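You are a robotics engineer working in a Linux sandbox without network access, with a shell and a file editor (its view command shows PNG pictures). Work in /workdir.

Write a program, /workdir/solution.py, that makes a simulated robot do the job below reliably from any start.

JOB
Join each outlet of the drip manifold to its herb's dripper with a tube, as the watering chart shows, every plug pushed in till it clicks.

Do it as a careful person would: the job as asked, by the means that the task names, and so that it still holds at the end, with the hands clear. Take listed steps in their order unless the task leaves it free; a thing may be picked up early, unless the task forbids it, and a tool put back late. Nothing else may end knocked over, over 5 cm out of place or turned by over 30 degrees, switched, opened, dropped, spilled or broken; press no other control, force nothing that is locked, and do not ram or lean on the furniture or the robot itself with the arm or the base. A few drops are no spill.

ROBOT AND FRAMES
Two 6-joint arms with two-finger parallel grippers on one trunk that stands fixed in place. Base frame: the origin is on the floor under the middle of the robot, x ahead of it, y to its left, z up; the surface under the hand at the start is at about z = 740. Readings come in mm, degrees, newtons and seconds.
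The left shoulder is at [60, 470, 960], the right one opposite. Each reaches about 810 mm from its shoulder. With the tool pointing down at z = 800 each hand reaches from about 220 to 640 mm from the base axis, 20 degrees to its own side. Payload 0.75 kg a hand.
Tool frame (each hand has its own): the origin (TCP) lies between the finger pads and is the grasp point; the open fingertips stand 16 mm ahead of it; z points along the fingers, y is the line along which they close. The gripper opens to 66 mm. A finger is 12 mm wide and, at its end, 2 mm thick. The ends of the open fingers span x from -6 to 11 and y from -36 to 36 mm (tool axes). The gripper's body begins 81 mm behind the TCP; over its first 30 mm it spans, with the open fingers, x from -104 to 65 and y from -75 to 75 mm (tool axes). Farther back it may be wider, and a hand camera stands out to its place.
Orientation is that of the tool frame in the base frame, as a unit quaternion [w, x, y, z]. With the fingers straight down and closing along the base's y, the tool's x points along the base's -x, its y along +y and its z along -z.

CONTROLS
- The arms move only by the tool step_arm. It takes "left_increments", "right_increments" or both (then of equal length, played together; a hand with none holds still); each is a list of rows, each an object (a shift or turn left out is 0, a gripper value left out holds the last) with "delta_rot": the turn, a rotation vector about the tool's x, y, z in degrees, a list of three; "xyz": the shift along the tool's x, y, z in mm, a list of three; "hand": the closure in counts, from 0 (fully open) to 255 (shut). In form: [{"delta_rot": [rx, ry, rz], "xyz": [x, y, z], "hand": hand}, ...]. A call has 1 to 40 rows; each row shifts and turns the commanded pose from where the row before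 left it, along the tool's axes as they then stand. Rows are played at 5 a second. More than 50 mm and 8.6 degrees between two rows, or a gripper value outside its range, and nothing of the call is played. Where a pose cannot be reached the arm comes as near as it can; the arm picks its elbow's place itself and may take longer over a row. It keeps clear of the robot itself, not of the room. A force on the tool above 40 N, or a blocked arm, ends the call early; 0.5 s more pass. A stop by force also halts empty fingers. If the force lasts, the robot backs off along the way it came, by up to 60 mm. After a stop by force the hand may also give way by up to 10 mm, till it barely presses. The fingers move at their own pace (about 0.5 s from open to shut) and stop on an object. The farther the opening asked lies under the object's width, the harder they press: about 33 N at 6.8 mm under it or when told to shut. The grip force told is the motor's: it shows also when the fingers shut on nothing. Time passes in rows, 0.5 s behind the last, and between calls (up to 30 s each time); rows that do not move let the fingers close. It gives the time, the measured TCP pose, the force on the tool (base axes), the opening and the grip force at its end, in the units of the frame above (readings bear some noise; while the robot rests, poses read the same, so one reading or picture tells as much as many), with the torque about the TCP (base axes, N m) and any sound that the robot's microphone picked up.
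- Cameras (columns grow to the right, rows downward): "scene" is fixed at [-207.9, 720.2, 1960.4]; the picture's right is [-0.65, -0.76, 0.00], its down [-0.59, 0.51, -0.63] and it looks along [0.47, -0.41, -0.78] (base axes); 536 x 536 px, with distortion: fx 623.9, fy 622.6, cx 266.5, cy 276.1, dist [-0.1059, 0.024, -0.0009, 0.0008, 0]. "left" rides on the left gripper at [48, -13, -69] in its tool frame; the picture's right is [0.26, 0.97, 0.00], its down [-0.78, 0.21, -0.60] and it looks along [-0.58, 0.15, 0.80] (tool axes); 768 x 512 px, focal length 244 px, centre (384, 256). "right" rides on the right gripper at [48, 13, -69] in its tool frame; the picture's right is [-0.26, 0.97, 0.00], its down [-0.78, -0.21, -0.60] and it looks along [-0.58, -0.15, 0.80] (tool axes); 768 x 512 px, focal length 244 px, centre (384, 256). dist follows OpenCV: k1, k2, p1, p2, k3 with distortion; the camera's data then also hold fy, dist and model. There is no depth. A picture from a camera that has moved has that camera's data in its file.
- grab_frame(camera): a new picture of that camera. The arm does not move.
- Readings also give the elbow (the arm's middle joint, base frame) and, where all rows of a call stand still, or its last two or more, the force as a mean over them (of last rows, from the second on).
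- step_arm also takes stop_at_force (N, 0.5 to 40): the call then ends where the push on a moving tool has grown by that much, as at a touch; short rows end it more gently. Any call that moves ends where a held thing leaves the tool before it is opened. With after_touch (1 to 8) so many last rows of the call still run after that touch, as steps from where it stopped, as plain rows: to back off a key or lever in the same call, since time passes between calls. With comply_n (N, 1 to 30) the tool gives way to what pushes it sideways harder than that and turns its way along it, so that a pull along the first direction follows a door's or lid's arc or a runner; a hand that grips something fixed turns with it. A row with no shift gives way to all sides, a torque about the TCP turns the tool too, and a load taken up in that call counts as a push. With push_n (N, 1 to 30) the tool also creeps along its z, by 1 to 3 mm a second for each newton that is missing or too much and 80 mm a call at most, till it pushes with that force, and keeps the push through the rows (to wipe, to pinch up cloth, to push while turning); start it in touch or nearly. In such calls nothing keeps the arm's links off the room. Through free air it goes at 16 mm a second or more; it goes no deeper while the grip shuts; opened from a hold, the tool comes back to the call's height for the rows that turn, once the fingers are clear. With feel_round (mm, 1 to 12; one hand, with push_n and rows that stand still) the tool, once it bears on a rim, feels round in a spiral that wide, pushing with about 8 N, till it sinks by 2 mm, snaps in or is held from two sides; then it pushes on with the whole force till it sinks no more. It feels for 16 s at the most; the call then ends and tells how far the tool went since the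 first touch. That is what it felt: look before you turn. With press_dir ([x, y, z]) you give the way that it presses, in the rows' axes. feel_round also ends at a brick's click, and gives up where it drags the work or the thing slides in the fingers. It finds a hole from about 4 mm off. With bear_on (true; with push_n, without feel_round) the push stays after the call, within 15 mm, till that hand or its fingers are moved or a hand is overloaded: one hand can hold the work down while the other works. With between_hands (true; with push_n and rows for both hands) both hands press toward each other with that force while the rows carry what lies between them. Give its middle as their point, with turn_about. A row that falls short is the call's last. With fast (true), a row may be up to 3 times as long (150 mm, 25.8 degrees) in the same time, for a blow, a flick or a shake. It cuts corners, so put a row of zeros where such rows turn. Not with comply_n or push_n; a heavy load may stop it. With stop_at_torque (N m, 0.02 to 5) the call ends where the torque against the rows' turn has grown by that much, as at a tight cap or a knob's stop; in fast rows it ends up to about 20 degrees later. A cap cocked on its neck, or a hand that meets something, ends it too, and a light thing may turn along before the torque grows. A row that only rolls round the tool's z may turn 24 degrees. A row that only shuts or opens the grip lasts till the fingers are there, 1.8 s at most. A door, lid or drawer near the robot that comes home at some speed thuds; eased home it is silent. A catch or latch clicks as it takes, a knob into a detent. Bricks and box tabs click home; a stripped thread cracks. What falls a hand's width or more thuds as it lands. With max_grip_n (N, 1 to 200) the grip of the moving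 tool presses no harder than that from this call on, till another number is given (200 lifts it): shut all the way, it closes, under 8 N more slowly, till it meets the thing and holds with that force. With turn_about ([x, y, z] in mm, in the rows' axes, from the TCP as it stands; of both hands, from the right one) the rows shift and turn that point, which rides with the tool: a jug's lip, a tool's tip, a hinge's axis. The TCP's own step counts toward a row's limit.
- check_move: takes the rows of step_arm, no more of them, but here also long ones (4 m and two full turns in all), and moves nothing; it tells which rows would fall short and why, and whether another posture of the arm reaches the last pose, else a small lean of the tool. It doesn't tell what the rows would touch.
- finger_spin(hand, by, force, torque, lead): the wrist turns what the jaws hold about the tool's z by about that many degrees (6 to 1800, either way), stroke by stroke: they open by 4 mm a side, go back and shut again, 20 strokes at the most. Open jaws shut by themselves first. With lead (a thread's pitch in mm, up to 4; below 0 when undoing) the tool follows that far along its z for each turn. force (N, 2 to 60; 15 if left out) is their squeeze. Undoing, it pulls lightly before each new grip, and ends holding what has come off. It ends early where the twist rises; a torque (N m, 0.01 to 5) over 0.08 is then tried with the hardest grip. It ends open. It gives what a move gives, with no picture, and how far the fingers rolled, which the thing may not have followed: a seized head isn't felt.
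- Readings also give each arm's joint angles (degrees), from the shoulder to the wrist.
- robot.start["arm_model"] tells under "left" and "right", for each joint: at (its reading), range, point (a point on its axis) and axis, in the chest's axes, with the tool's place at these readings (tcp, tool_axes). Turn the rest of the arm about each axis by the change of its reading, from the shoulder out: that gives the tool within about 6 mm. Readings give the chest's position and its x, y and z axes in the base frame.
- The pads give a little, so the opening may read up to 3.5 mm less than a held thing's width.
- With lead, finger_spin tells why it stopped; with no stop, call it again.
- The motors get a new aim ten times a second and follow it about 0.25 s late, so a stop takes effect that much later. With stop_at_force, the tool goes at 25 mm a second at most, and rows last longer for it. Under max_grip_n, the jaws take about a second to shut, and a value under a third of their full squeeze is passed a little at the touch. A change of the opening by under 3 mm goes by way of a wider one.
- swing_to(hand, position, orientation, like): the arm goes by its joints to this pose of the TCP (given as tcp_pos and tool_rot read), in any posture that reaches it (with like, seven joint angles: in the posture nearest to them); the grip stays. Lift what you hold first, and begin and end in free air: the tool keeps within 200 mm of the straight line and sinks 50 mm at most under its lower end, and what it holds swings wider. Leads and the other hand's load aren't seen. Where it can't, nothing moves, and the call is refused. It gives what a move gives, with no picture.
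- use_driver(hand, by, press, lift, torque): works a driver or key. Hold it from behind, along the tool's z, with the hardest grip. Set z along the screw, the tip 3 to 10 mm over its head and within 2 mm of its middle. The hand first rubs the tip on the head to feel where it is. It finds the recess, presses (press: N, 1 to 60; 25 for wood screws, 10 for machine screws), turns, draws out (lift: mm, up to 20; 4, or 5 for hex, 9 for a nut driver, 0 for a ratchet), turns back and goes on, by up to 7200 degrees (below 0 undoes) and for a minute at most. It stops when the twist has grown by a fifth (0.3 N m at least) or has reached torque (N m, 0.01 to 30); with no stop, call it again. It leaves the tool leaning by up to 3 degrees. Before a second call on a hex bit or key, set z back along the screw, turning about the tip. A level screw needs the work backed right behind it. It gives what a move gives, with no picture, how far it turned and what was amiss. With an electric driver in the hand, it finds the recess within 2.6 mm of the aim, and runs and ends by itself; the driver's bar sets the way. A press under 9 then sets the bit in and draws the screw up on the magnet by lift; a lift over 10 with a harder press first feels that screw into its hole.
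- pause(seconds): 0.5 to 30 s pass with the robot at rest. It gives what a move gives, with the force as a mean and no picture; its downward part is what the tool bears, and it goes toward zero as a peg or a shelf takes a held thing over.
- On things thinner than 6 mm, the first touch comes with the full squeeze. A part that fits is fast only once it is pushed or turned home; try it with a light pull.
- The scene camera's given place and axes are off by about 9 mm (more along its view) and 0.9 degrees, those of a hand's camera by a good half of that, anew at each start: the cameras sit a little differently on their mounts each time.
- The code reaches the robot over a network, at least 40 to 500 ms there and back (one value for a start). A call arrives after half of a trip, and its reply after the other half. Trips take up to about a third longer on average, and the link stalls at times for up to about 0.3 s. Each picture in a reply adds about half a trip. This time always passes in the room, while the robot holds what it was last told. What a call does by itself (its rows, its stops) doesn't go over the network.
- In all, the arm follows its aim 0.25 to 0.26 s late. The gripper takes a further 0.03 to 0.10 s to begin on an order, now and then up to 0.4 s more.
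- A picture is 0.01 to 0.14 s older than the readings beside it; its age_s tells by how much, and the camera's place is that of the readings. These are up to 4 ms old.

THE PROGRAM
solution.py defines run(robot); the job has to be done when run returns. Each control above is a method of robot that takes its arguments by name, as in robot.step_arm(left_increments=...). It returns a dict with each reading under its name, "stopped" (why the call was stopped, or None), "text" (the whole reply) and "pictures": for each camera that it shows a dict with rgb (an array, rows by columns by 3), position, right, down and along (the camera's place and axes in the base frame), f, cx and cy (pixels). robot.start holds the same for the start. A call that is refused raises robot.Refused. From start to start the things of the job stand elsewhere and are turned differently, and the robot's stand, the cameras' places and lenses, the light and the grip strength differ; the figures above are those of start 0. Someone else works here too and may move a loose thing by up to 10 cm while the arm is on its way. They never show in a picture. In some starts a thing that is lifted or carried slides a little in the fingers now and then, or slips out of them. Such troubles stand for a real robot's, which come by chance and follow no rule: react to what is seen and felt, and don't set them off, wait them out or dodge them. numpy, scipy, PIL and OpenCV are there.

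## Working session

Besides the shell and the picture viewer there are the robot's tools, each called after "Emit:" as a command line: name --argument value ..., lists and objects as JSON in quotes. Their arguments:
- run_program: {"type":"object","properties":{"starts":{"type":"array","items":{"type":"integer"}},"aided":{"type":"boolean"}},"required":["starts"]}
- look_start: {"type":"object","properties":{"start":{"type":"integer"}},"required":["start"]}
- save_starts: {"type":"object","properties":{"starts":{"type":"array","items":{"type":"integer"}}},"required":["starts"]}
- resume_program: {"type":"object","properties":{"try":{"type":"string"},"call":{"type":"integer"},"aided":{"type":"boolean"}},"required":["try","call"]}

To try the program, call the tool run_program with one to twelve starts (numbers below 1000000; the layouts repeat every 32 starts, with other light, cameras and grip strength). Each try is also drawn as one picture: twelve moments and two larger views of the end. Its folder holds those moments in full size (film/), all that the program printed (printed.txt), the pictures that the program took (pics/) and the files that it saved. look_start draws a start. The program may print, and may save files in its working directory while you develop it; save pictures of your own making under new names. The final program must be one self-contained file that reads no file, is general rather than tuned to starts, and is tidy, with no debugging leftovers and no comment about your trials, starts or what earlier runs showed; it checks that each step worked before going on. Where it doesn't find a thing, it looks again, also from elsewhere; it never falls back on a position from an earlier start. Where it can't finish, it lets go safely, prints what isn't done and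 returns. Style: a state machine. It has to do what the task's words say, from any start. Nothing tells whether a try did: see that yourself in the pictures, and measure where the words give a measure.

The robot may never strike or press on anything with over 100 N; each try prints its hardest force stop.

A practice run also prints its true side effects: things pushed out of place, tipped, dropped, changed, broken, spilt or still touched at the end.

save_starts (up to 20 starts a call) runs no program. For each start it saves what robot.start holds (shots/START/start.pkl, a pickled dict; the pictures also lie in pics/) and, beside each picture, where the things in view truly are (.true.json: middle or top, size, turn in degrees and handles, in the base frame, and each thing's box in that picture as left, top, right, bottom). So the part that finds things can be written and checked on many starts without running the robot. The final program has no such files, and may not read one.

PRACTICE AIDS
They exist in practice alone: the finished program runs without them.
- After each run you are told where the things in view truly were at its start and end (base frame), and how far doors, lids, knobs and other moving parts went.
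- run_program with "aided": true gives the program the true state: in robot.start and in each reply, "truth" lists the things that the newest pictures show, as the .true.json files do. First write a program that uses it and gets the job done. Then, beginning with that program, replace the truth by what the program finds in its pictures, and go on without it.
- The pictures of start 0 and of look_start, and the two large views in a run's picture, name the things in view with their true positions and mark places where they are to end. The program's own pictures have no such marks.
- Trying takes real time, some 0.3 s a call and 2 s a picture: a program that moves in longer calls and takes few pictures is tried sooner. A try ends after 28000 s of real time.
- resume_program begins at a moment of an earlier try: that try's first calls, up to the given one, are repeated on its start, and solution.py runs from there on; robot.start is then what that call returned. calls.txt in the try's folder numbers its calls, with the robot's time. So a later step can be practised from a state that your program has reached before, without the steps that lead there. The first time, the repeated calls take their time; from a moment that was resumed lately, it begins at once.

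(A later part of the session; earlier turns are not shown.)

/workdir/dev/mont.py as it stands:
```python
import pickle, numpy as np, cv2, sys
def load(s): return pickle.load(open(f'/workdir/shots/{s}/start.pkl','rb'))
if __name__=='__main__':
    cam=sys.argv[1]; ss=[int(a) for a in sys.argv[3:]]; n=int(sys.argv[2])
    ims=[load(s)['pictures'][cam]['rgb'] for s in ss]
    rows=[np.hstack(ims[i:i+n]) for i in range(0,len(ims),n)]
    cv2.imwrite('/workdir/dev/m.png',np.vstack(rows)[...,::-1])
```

View /workdir/dev/m1.png

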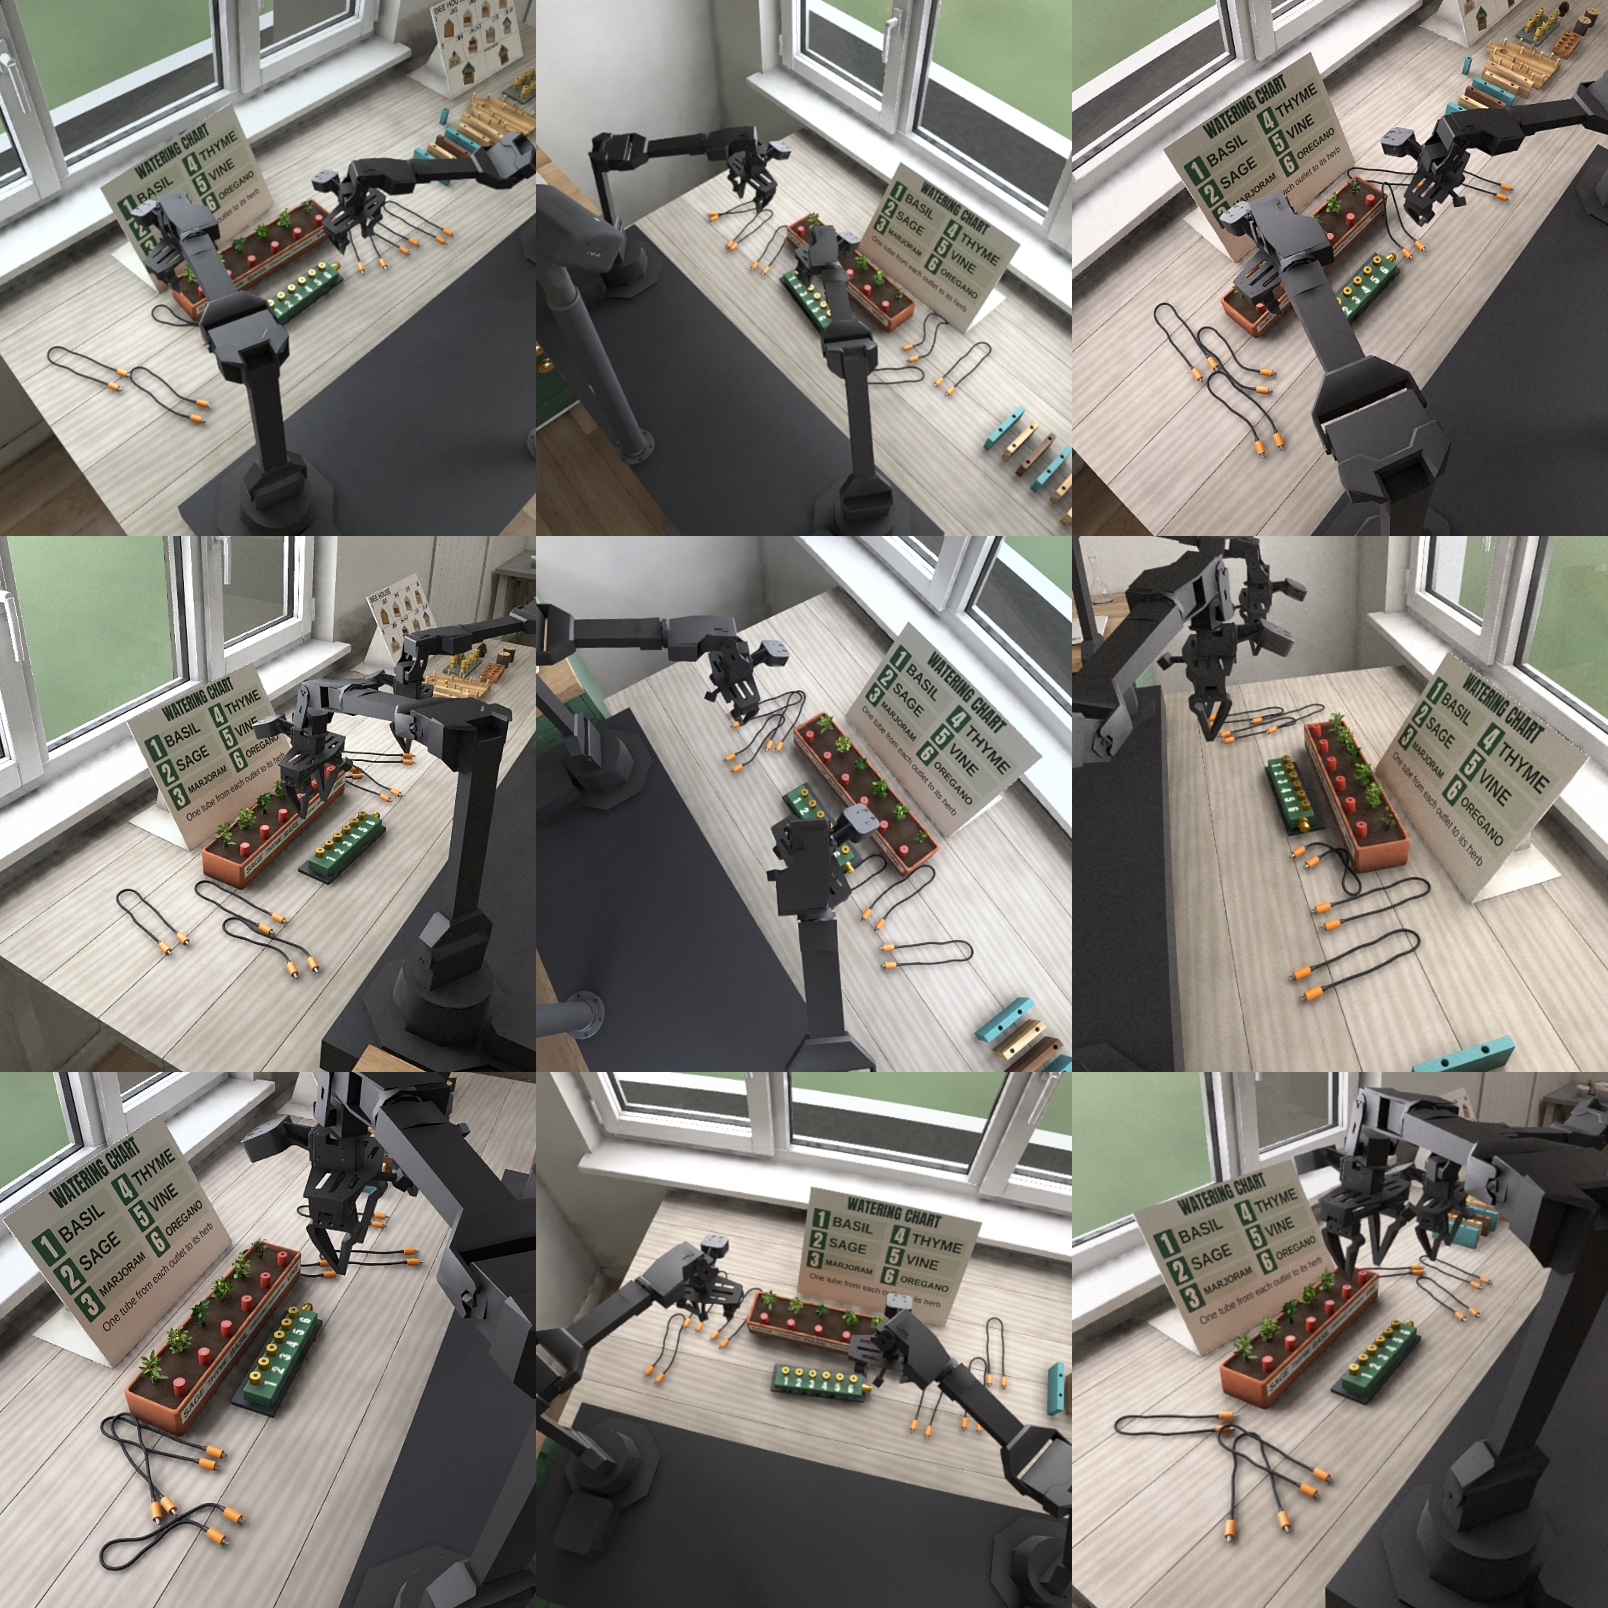

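View /workdir/dev/m.png

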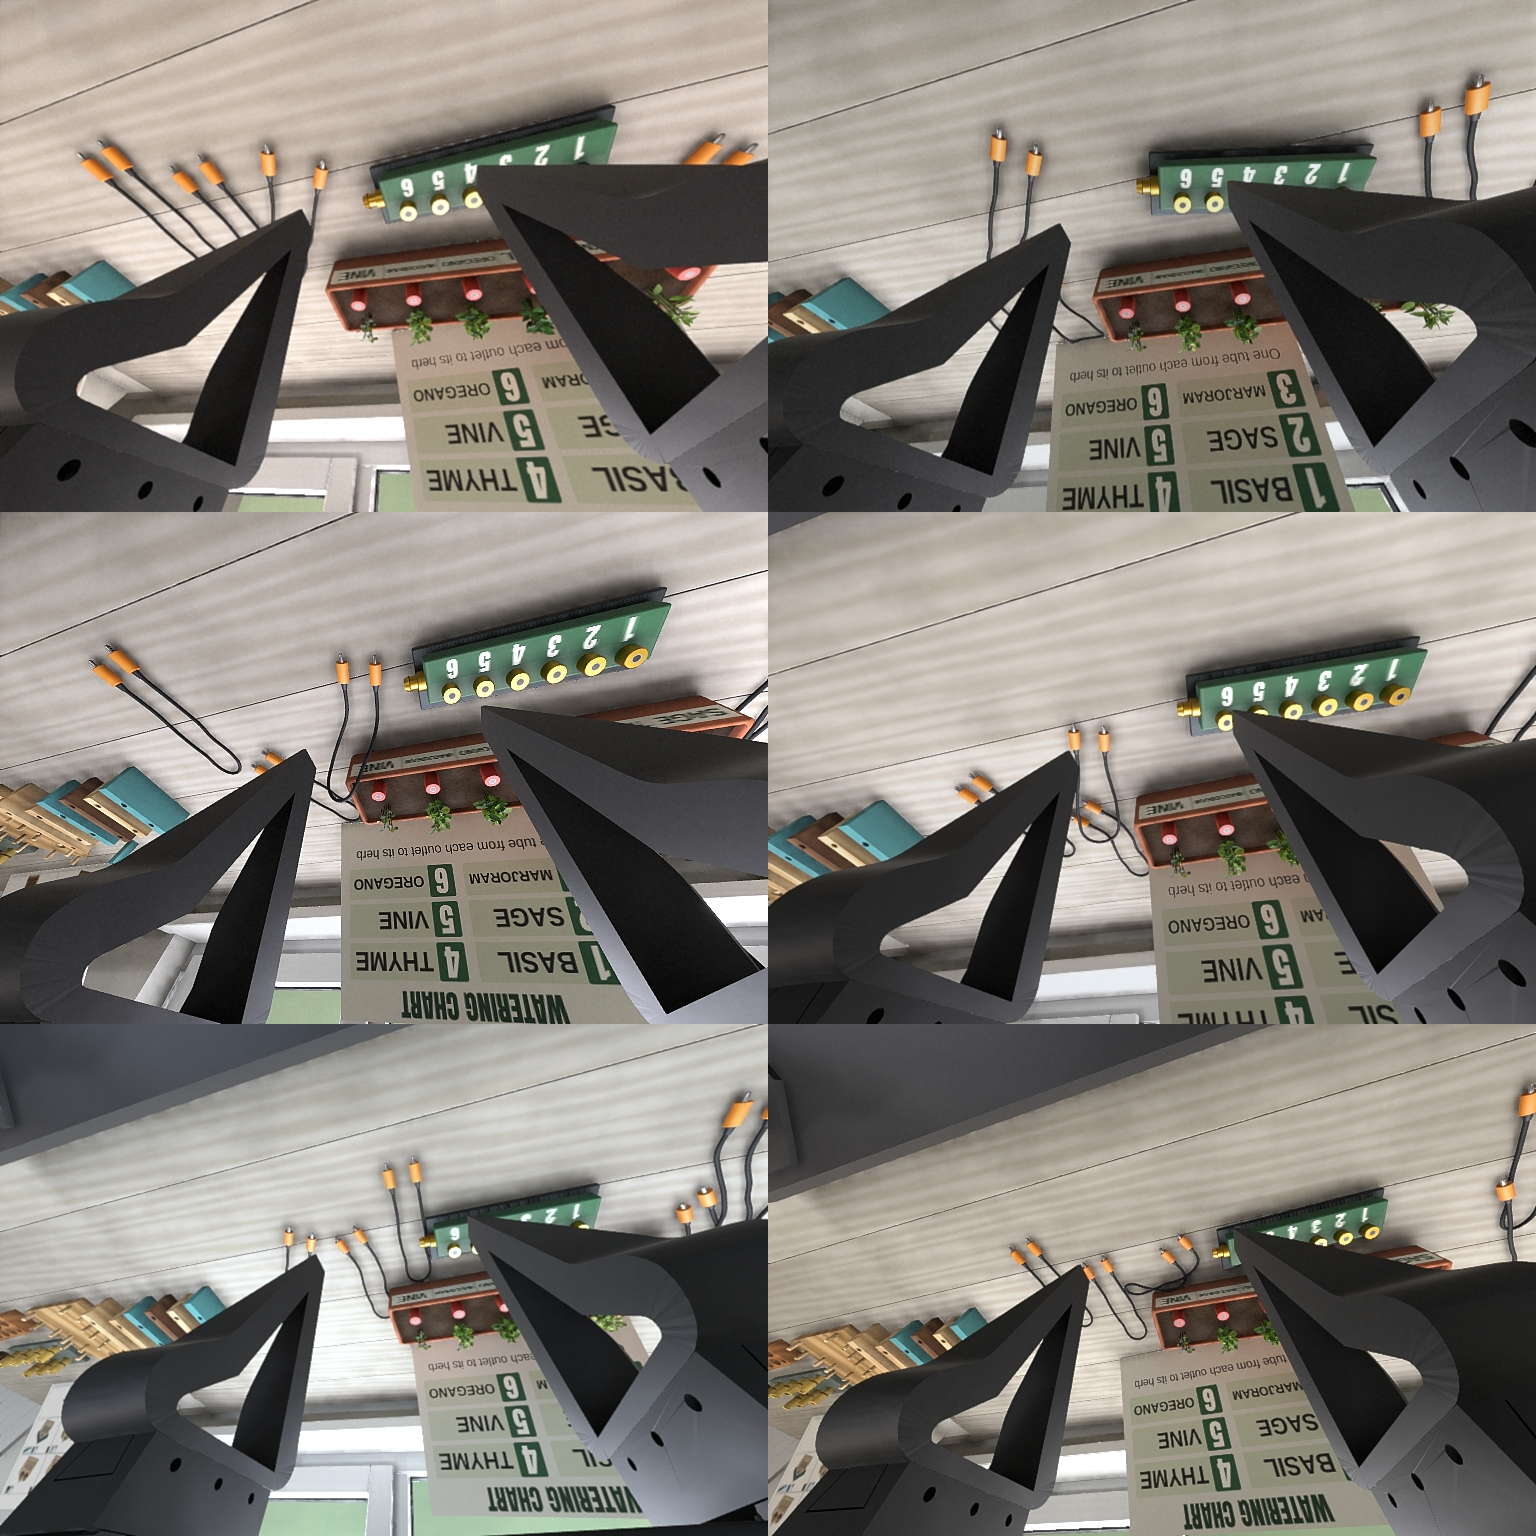

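```bash
cd /workdir; python3 dev/mont.py scene 4 9 10 11 12 13 14 15 16 17 18 19 20; cp dev/m.png dev/m1.png;  python3 dev/mont.py scene 4 21 22 23 24 25 26 27 28 29 30 31 0
python3 - <<'E'
import json,pickle,numpy as np
for s in range(32):
    d=pickle.load(open(f'shots/{s}/start.pkl','rb'))
    th={}
    for c in ('scene','left','right'):
        for t in json.load(open(f'shots/{s}/pics/000_{c}.true.json'))['things']:
            th[(t['name'],tuple(t['centre']))]=t
    pl=[t for t in th.values() if t['name']=='tube plug']
    print(s,set(k[0] for k in th)-{'tube plug','drip tube'},len(pl),' '.join(f"({t['centre'][0]:.0f},{t['centre'][1]:.0f},{t['centre'][2]-747:.0f}|{t['yaw']+90:.0f},{t['tilt']-90})" for t in pl), {c:(p['rgb'].shape[:2],round(p['f'])) for c,p in d['pictures'].items() if c!='scene'})
E
```

```text
0 set() 10 (476,317,0|-27,0) (459,283,0|-27,0) (332,452,0|33,0) (352,420,0|33,0) (512,543,0|26,0) (528,509,0|26,1) (391,-111,0|-34,0) (362,-163,0|-26,0) (357,-236,0|5,-1) (359,-277,0|10,0) {'right': ((512, 768), 244), 'left': ((512, 768), 244)}
1 set() 10 (384,302,0|19,0) (397,266,0|19,0) (380,418,0|16,0) (383,402,0|10,0) (420,553,2|148,9) (411,538,0|172,0) (511,-197,0|-24,0) (496,-232,0|-24,0) (345,-148,0|-37,0) (323,-178,0|-37,0) {'right': ((512, 768), 244), 'left': ((512, 768), 244)}
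2 set() 10 (425,378,0|31,0) (444,346,0|31,0) (550,439,0|-11,0) (543,402,0|-11,0) (353,464,0|-28,0) (335,431,0|-28,0) (389,-70,0|-14,0) (378,-107,0|-15,0) (478,-262,0|31,0) (497,-294,0|31,0) {'right': ((512, 768), 244), 'left': ((512, 768), 244)}
3 set() 10 (411,386,0|-5,0) (408,348,0|-6,0) (319,443,0|-38,0) (296,414,0|-38,0) (533,525,0|-17,0) (522,488,0|-17,0) (522,-201,0|38,0) (546,-231,0|38,0) (419,-147,0|-17,0) (408,-183,0|-17,0) {'right': ((512, 768), 244), 'left': ((512, 768), 244)}
4 set() 10 (436,361,0|36,0) (457,343,0|29,0) (335,385,0|0,0) (335,347,0|-2,0) (409,500,0|-8,0) (400,462,0|-7,0) (316,-27,0|1,0) (317,-65,0|1,0) (395,-131,0|19,0) (407,-167,0|19,0) {'right': ((512, 768), 244), 'left': ((512, 768), 244)}
5 set() 10 (318,450,0|17,0) (324,416,0|17,0) (407,495,0|15,0) (435,434,1|27,-4) (294,547,0|6,0) (298,509,0|6,0) (402,-23,0|29,0) (420,-56,0|29,0) (411,-165,0|8,0) (416,-202,0|8,0) {'right': ((512, 768), 244), 'left': ((512, 768), 244)}
6 set() 10 (432,331,0|7,0) (433,308,0|4,0) (458,432,0|132,0) (447,416,1|156,7) (365,427,0|-9,0) (359,389,0|-8,0) (435,-166,0|33,0) (456,-198,0|33,0) (294,-280,0|28,0) (311,-313,0|28,0) {'right': ((512, 768), 244), 'left': ((512, 768), 244)}
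7 set() 10 (456,375,0|-26,0) (439,341,0|-27,0) (475,462,0|-7,0) (470,425,0|-7,0) (318,512,0|-20,0) (305,477,0|-20,0) (335,-182,0|-9,0) (329,-220,0|-9,0) (369,-306,0|-1,0) (368,-344,0|-1,0) {'right': ((512, 768), 244), 'left': ((512, 768), 244)}
8 set() 10 (509,427,0|38,0) (528,400,0|35,0) (365,567,0|-52,0) (312,512,0|-37,0) (316,449,1|2,-4) (318,413,0|0,0) (330,-122,0|-30,0) (311,-155,0|-30,0) (499,-246,0|41,0) (514,-267,0|34,0) {'right': ((512, 768), 244), 'left': ((512, 768), 244)}
9 set() 10 (454,307,0|-16,0) (444,270,0|-16,0) (599,459,0|-33,0) (578,428,0|-33,0) (374,457,0|-7,0) (369,420,0|-7,0) (365,-109,0|33,0) (385,-141,0|33,0) (343,-273,0|-4,0) (340,-310,0|-4,0) {'right': ((512, 768), 244), 'left': ((512, 768), 244)}
10 set() 10 (420,332,0|27,0) (437,299,0|27,0) (323,336,0|23,0) (338,301,0|23,0) (426,535,0|11,0) (433,498,0|11,0) (452,-161,2|93,9) (430,-165,0|125,0) (311,-246,1|180,4) (312,-263,0|204,-3) {'right': ((512, 768), 244), 'left': ((512, 768), 244)}
11 set() 10 (422,286,0|-37,0) (399,256,0|-37,0) (332,403,0|15,0) (342,366,0|15,0) (488,521,0|22,0) (502,486,0|22,0) (300,-76,0|-12,0) (292,-113,0|-12,0) (396,-238,0|3,0) (398,-276,0|3,0) {'right': ((512, 768), 244), 'left': ((512, 768), 244)}
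12 set() 10 (444,293,0|32,0) (464,261,0|33,0) (339,404,0|-8,0) (333,366,0|-8,0) (408,541,0|-19,0) (395,505,0|-19,0) (483,-196,0|31,0) (502,-228,0|31,0) (305,-209,0|18,0) (317,-245,0|18,0) {'right': ((512, 768), 244), 'left': ((512, 768), 244)}
13 set() 10 (462,342,0|-38,1) (438,312,0|-38,0) (358,398,0|-28,0) (341,365,0|-28,0) (331,540,0|17,0) (343,504,0|17,0) (357,-195,0|6,0) (361,-233,0|6,0) (497,-253,0|-6,0) (494,-291,0|-6,0) {'right': ((512, 768), 244), 'left': ((512, 768), 244)}
14 set() 10 (465,339,0|10,0) (472,302,0|10,0) (391,417,0|28,0) (408,383,0|28,0) (601,527,0|36,0) (623,497,0|36,0) (391,-94,0|-4,0) (389,-132,0|-4,0) (423,-250,0|-9,0) (417,-288,0|-9,0) {'right': ((512, 768), 244), 'left': ((512, 768), 244)}
15 set() 10 (420,289,0|-8,0) (415,252,0|-8,0) (542,466,0|17,0) (553,430,0|17,0) (330,552,0|5,0) (333,515,0|5,0) (516,-187,0|4,0) (518,-225,0|3,0) (303,-249,0|11,0) (311,-286,0|11,0) {'right': ((512, 768), 244), 'left': ((512, 768), 244)}
16 set() 10 (482,363,0|1,0) (483,325,0|1,0) (364,426,0|35,0) (381,402,0|32,0) (341,565,1|157,5) (335,529,0|190,0) (353,-158,0|3,0) (355,-196,0|3,0) (357,-259,0|6,0) (361,-297,0|6,0) {'right': ((512, 768), 244), 'left': ((512, 768), 244)}
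17 set() 10 (359,312,0|-1,0) (359,274,0|-1,0) (410,478,0|-28,0) (392,444,0|-28,0) (382,620,0|-11,0) (374,583,0|-11,0) (444,-129,0|13,0) (447,-166,0|8,0) (346,-111,0|-1,0) (344,-156,0|3,0) {'right': ((512, 768), 244), 'left': ((512, 768), 244)}
18 set() 10 (316,324,0|-34,0) (389,406,0|11,0) (396,369,0|11,0) (292,447,0|10,0) (299,410,0|9,0) (314,-116,0|37,0) (336,-146,0|37,0) (379,-272,0|-24,0) (364,-307,0|-24,0) (296,-326,0|-19,0) {'right': ((512, 768), 244), 'left': ((512, 768), 244)}
19 set() 10 (358,376,0|1,0) (358,338,0|1,0) (495,452,0|-21,0) (482,417,0|-21,0) (396,541,0|-24,0) (381,507,0|-24,0) (406,-91,0|-25,0) (390,-125,0|-25,0) (381,-226,0|-39,0) (357,-256,0|-39,0) {'right': ((512, 768), 244), 'left': ((512, 768), 244)}
20 set() 10 (305,398,0|-11,0) (298,361,0|-11,0) (399,412,0|21,0) (412,376,0|21,0) (435,558,0|-14,0) (426,521,0|-14,0) (416,-104,0|10,0) (423,-141,0|10,0) (428,-245,0|9,0) (434,-283,0|9,0) {'right': ((512, 768), 244), 'left': ((512, 768), 244)}
21 set() 10 (294,272,0|28,0) (312,238,0|28,0) (555,454,0|21,0) (568,418,0|20,0) (338,473,0|17,0) (349,437,0|17,0) (350,-219,0|-35,0) (328,-250,0|-36,0) (512,-247,1|134,6) (528,-225,1|141,4) {'right': ((512, 768), 244), 'left': ((512, 768), 244)}
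22 set() 10 (537,365,0|16,-3) (550,323,0|19,0) (482,445,0|-19,0) (468,410,0|-21,0) (517,539,0|4,0) (519,501,0|4,0) (401,-140,0|29,0) (419,-173,0|29,0) (588,-258,0|-26,0) (571,-292,0|-26,0) {'right': ((512, 768), 244), 'left': ((512, 768), 244)}
23 set() 10 (456,317,0|28,0) (473,286,0|30,0) (519,429,2|198,9) (527,410,0|221,0) (414,438,0|29,0) (432,404,0|29,0) (363,-122,0|4,0) (366,-160,0|4,0) (548,-249,0|-19,0) (535,-285,0|-19,0) {'right': ((512, 768), 244), 'left': ((512, 768), 244)}
24 set() 10 (376,367,0|28,0) (393,334,0|28,0) (471,462,0|0,0) (471,424,0|0,0) (316,474,0|26,0) (332,440,0|26,0) (394,-148,0|11,0) (401,-185,0|11,0) (541,-277,0|-3,0) (539,-314,0|-3,0) {'right': ((512, 768), 244), 'left': ((512, 768), 244)}
25 set() 10 (302,350,0|-13,0) (293,313,0|-13,0) (399,412,1|175,5) (402,388,0|203,-2) (306,468,0|-14,0) (297,432,0|-13,0) (436,-135,2|136,9) (424,-149,0|164,-1) (383,-253,0|1,0) (378,-279,0|0,0) {'right': ((512, 768), 244), 'left': ((512, 768), 244)}
26 set() 10 (391,242,0|-4,0) (388,205,0|-4,0) (355,443,0|-9,0) (349,406,0|-9,0) (565,527,0|-36,0) (543,497,0|-36,0) (347,-222,0|21,0) (361,-257,0|21,0) (431,-265,0|2,0) (432,-303,0|2,0) {'right': ((512, 768), 244), 'left': ((512, 768), 244)}
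27 set() 10 (525,467,0|-29,1) (506,434,0|-30,0) (459,492,0|-21,0) (445,456,0|-21,0) (404,543,0|-9,0) (398,506,0|-9,0) (420,-44,0|37,3) (443,-75,0|37,1) (390,-129,0|27,0) (408,-163,0|27,0) {'right': ((512, 768), 244), 'left': ((512, 768), 244)}
28 set() 10 (458,385,0|0,0) (457,347,0|0,0) (387,365,0|-25,0) (371,331,0|-25,0) (425,548,0|-5,0) (421,510,0|-5,0) (448,-136,0|24,0) (463,-170,0|24,0) (388,-183,0|-12,0) (380,-220,0|-12,0) {'right': ((512, 768), 244), 'left': ((512, 768), 244)}
29 set() 10 (569,387,0|-32,0) (549,355,0|-32,0) (349,468,0|36,0) (371,437,0|36,0) (527,559,0|0,0) (527,521,0|0,0) (411,-176,0|-8,0) (406,-214,0|-8,0) (305,-289,0|9,0) (310,-326,0|8,0) {'right': ((512, 768), 244), 'left': ((512, 768), 244)}
30 set() 10 (353,375,0|34,0) (380,340,0|35,0) (459,494,1|20,4) (466,469,1|27,4) (437,567,2|132,9) (425,550,0|157,0) (487,-198,0|34,2) (508,-230,0|34,2) (379,-130,0|-35,0) (358,-161,0|-35,0) {'right': ((512, 768), 244), 'left': ((512, 768), 244)}
31 set() 10 (377,316,0|35,0) (398,292,0|32,0) (366,453,0|-8,0) (359,414,0|-8,-2) (448,498,0|11,0) (455,460,0|11,0) (485,-101,0|-14,0) (476,-138,0|-13,0) (571,-178,0|144,3) (555,-227,0|182,-1) {'right': ((512, 768), 244), 'left': ((512, 768), 244)}
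```

View /workdir/dev/m1.png

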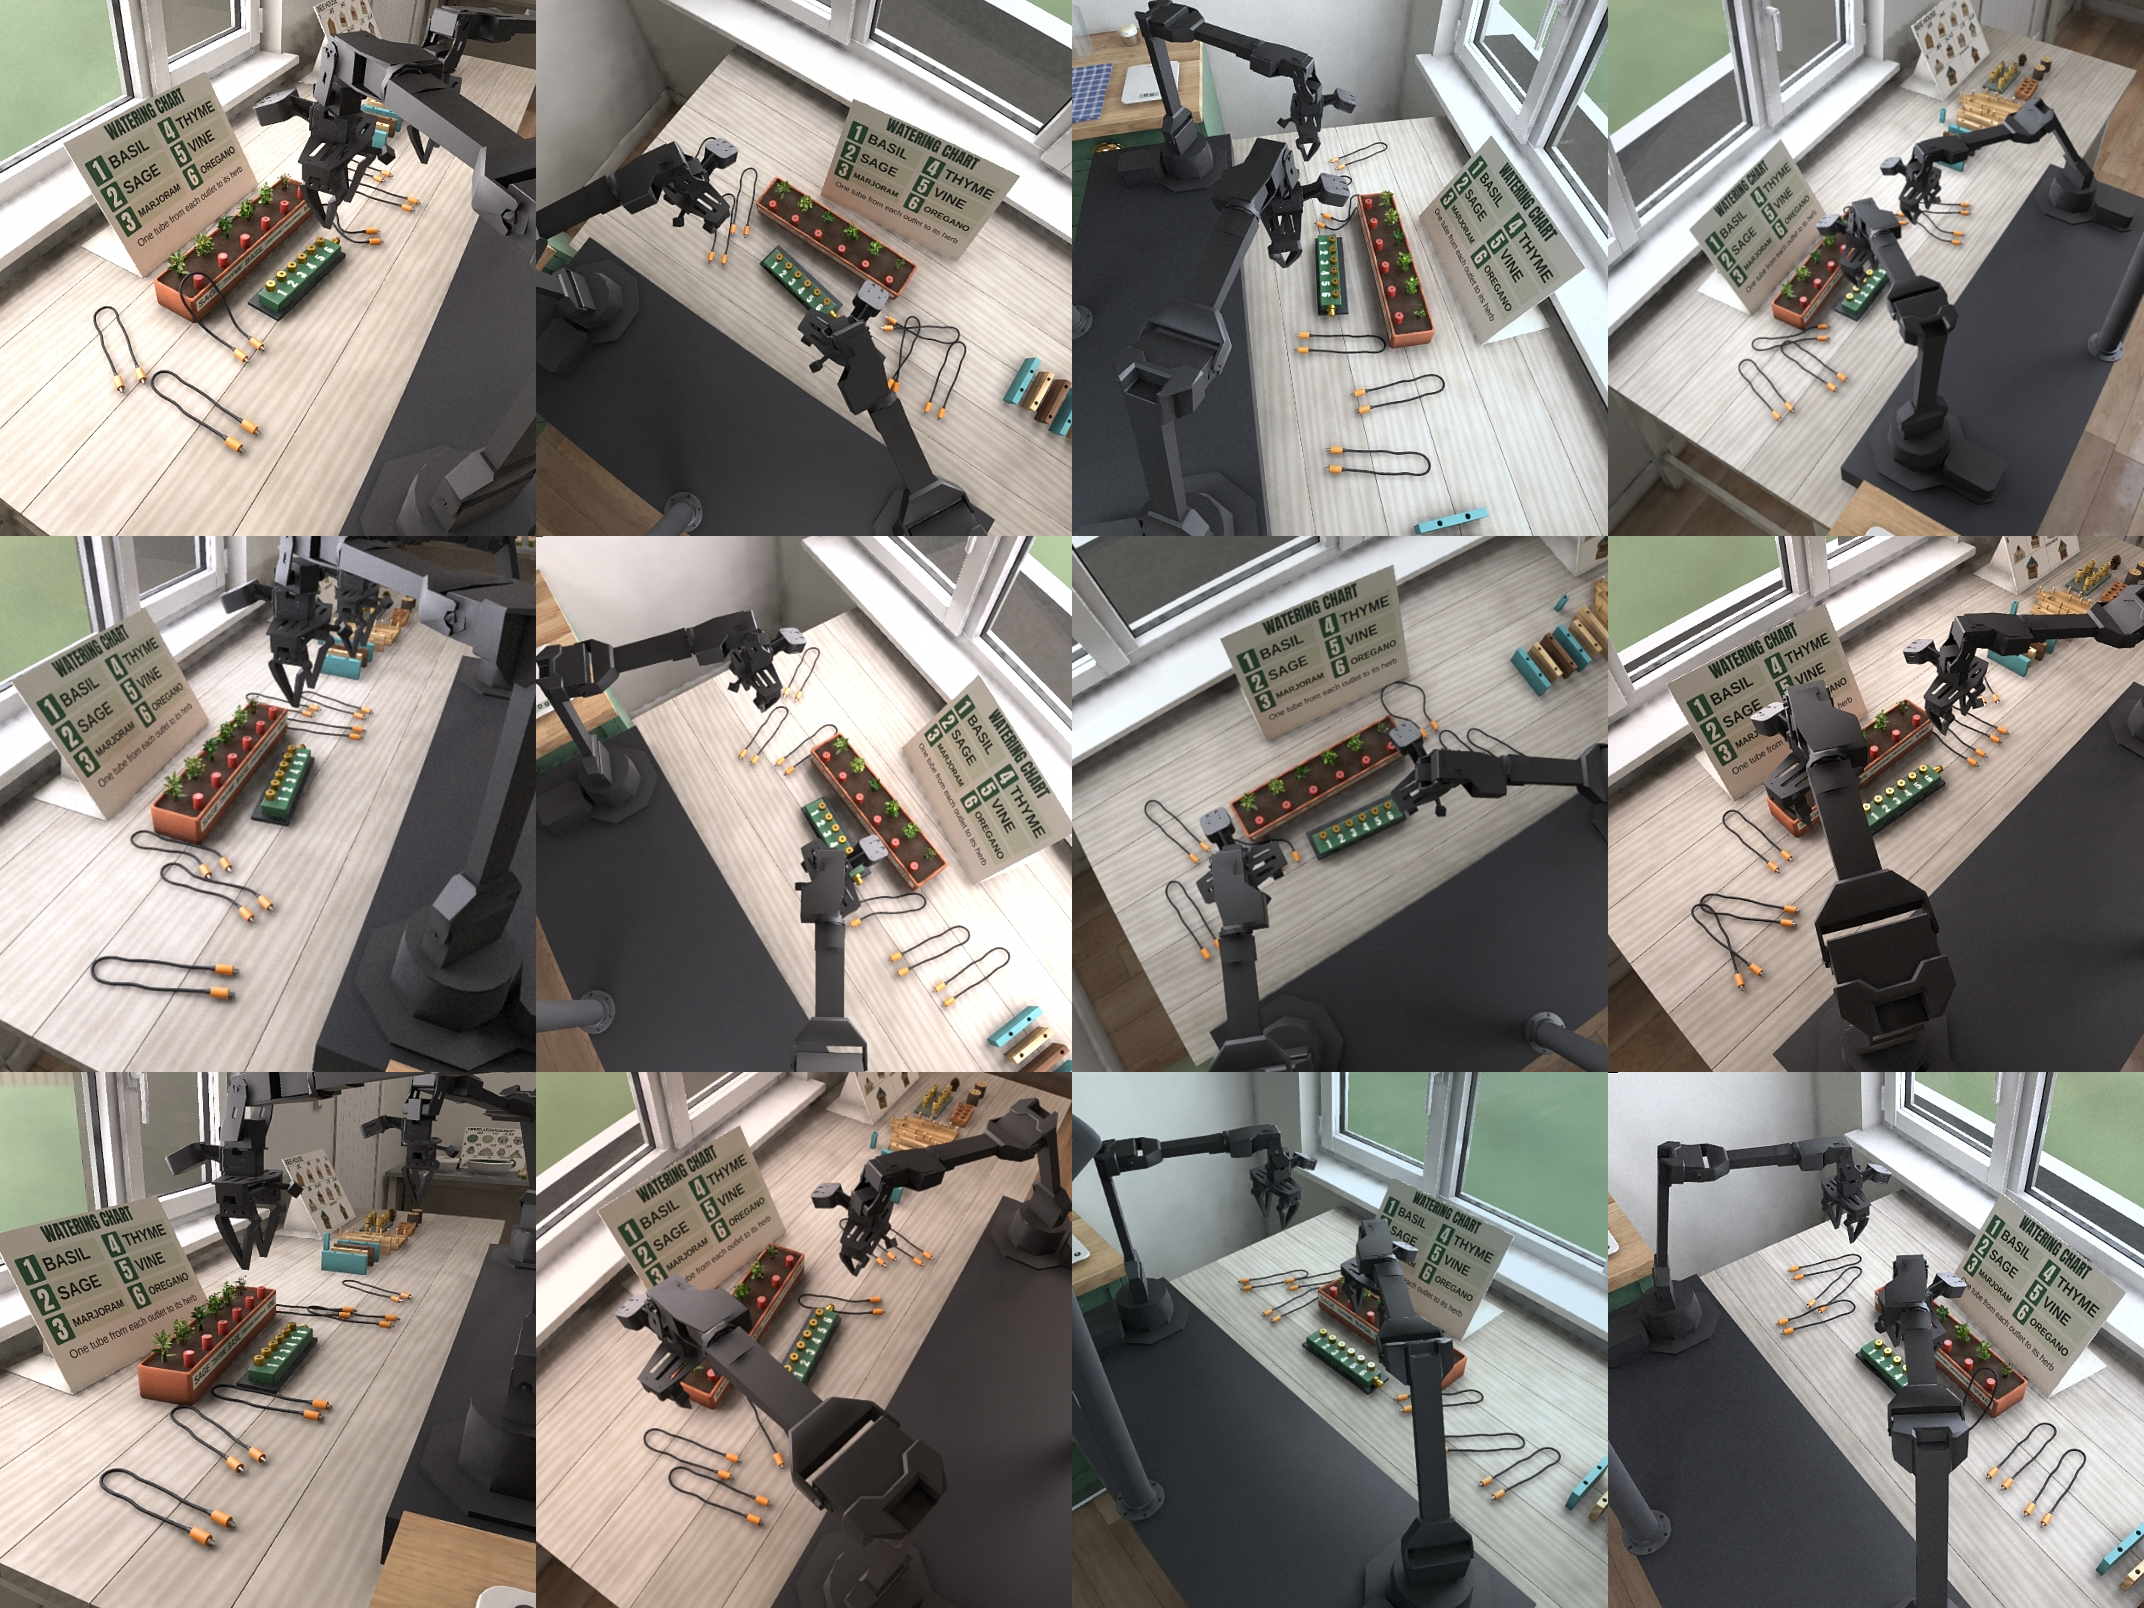

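View /workdir/dev/m.png

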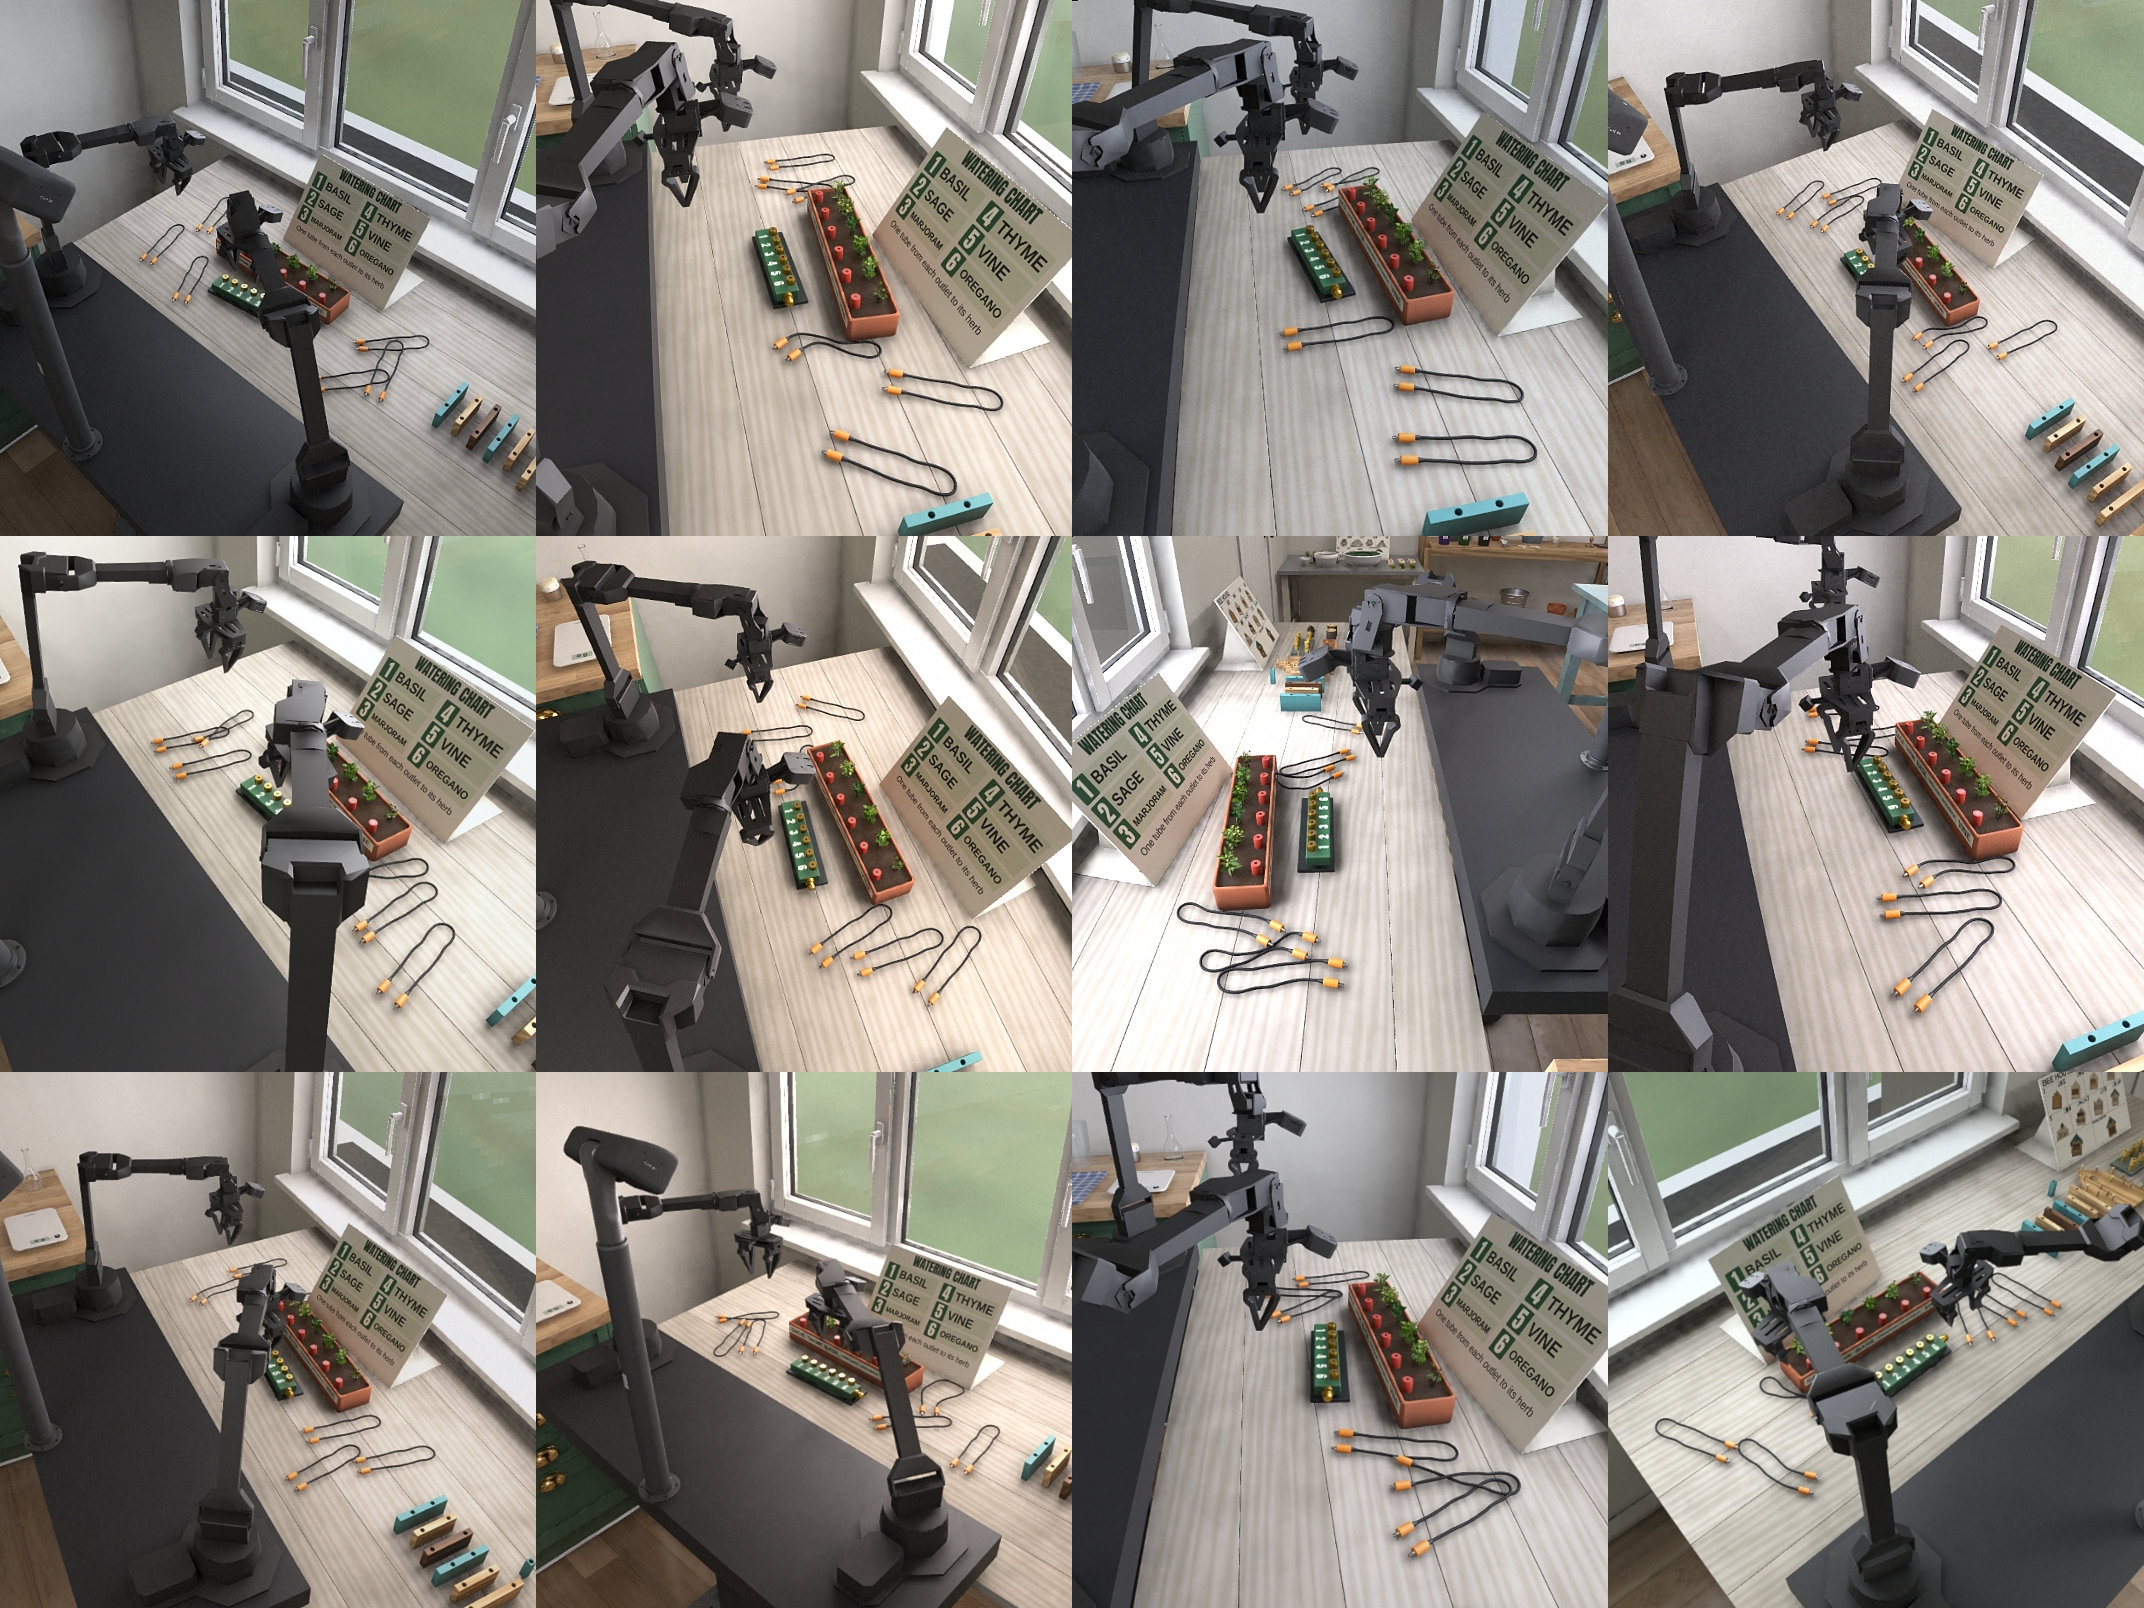

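```bash
cd /workdir; cat > dev/lib0.py <<'E'
import numpy as np, cv2, time, pickle
from scipy.spatial.transform import Rotation as Rot
def unit(v): v=np.asarray(v,float); return v/np.linalg.norm(v)
def rotv(v): return Rot.from_rotvec(np.radians(v)).as_matrix()
def logv(R): return np.degrees(Rot.from_matrix(R).as_rotvec())
def quat(q): return Rot.from_quat([q[1],q[2],q[3],q[0]]).as_matrix()
DOWN=np.diag([-1.,1,-1])
def ori(yaw=0,pitch=0):
    # pitch>0: fingers point away from the robot
    return rotv([0,0,yaw])@rotv([0,-pitch,0])@DOWN
class Arm:
    def __init__(s,robot,side):
        s.robot,s.side=robot,side; s.read(robot.start); s.cp,s.cR=s.p.copy(),s.R.copy(); s.log=[]
    def read(s,r):
        s.r=r; s.p=np.array(r[s.side+'_tcp_pos'],float); s.R=quat(r[s.side+'_tool_rot']); s.F=np.array(r[s.side+'_wrist_force']); s.w=r[s.side+'_gripper_width']; s.q=np.array(r[s.side+'_joint angles'])
    def rows(s,p,R,step=30,turn=7,hand=None):
        p=np.asarray(p,float); w=logv(s.cR.T@R)
        n=max(1,int(np.ceil(max(np.linalg.norm(p-s.cp)/step,np.linalg.norm(w)/turn))))
        out=[]; d=(p-s.cp)/n; Rc=s.cR
        for i in range(n):
            row={'xyz':(Rc.T@d).tolist(),'delta_rot':(w/n).tolist()}
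            if hand is not None: row['hand']=hand
            out.append(row); Rc=Rc@rotv(w/n)
        s.cp,s.cR=p.copy(),R.copy()
        return out
    def play(s,rows,**kw):
        t=time.time()
        for i in range(0,len(rows),40):
            r=s.robot.step_arm(**{s.side+'_increments':rows[i:i+40]},**kw); s.read(r)
        print(f"{s.side} t={r['time']:.1f} real={time.time()-t:.1f} rows={len(rows)} cmd={s.cp.round(1)} err={(s.p-s.cp).round(1)} rot={logv(s.R@s.cR.T).round(1)} F={s.F} w={s.w} q={s.q} stop={r['stopped']} pics={list(r.get('pictures',{}))}")
        return r
    def go(s,p,R=None,step=30,turn=7,hand=None,**kw):
        return s.play(s.rows(p,s.cR if R is None else R,step,turn,hand),**kw)
    def grip(s,h,**kw): return s.play([{'hand':h}],**kw)
    def snap(s,cam=None):
        t=time.time(); r=s.robot.grab_frame(camera=cam or s.side); print('snap',round(time.time()-t,1)); s.log.append(r); return r['pictures'][cam or s.side]
E
cat > dev/e1.py <<'E'
def run(robot):
    print([a for a in dir(robot) if not a.startswith('_')])
    R=Arm(robot,'right'); L=Arm(robot,'left')
    r=R.play([{'xyz':[0,0,0]}]); print(r['text']); print(r.keys())
    R.play([{'xyz':[0,0,0]}])
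    L.go([350,480,1000],ori())
    R.go([380,80,920],ori()); R.snap()
    R.play([{'xyz':[0,0,0]}]*2)
    R.go([420,80,880],ori()); R.snap()
    R.go([440,80,880],ori(0,20)); R.snap()
    R.go([460,60,860],ori(0,45)); R.snap()
    R.snap('scene')
    R.go([380,-110,880],ori()); R.snap()
    R.go([390,-111,790],ori(-34)); R.snap()
    R.grip(150); R.snap()
    R.grip(255); R.snap()
    for d in (1,1,1,1,-1,-1,-1,-1): R.go(R.cp+[d,0,0])
    for d in (1,1,1,1,-1,-1,-1,-1): R.go(R.cp+[0,d,0])
    for d in (2,2,2,2,-2,-2,-2,-2): R.go(R.cp+[0,0,d])
    print(R.log[-1]['text'])
    pickle.dump(R.log,open('log.pkl','wb'))
E
cat dev/lib0.py dev/e1.py > solution.py
```

```text
(no output)
```

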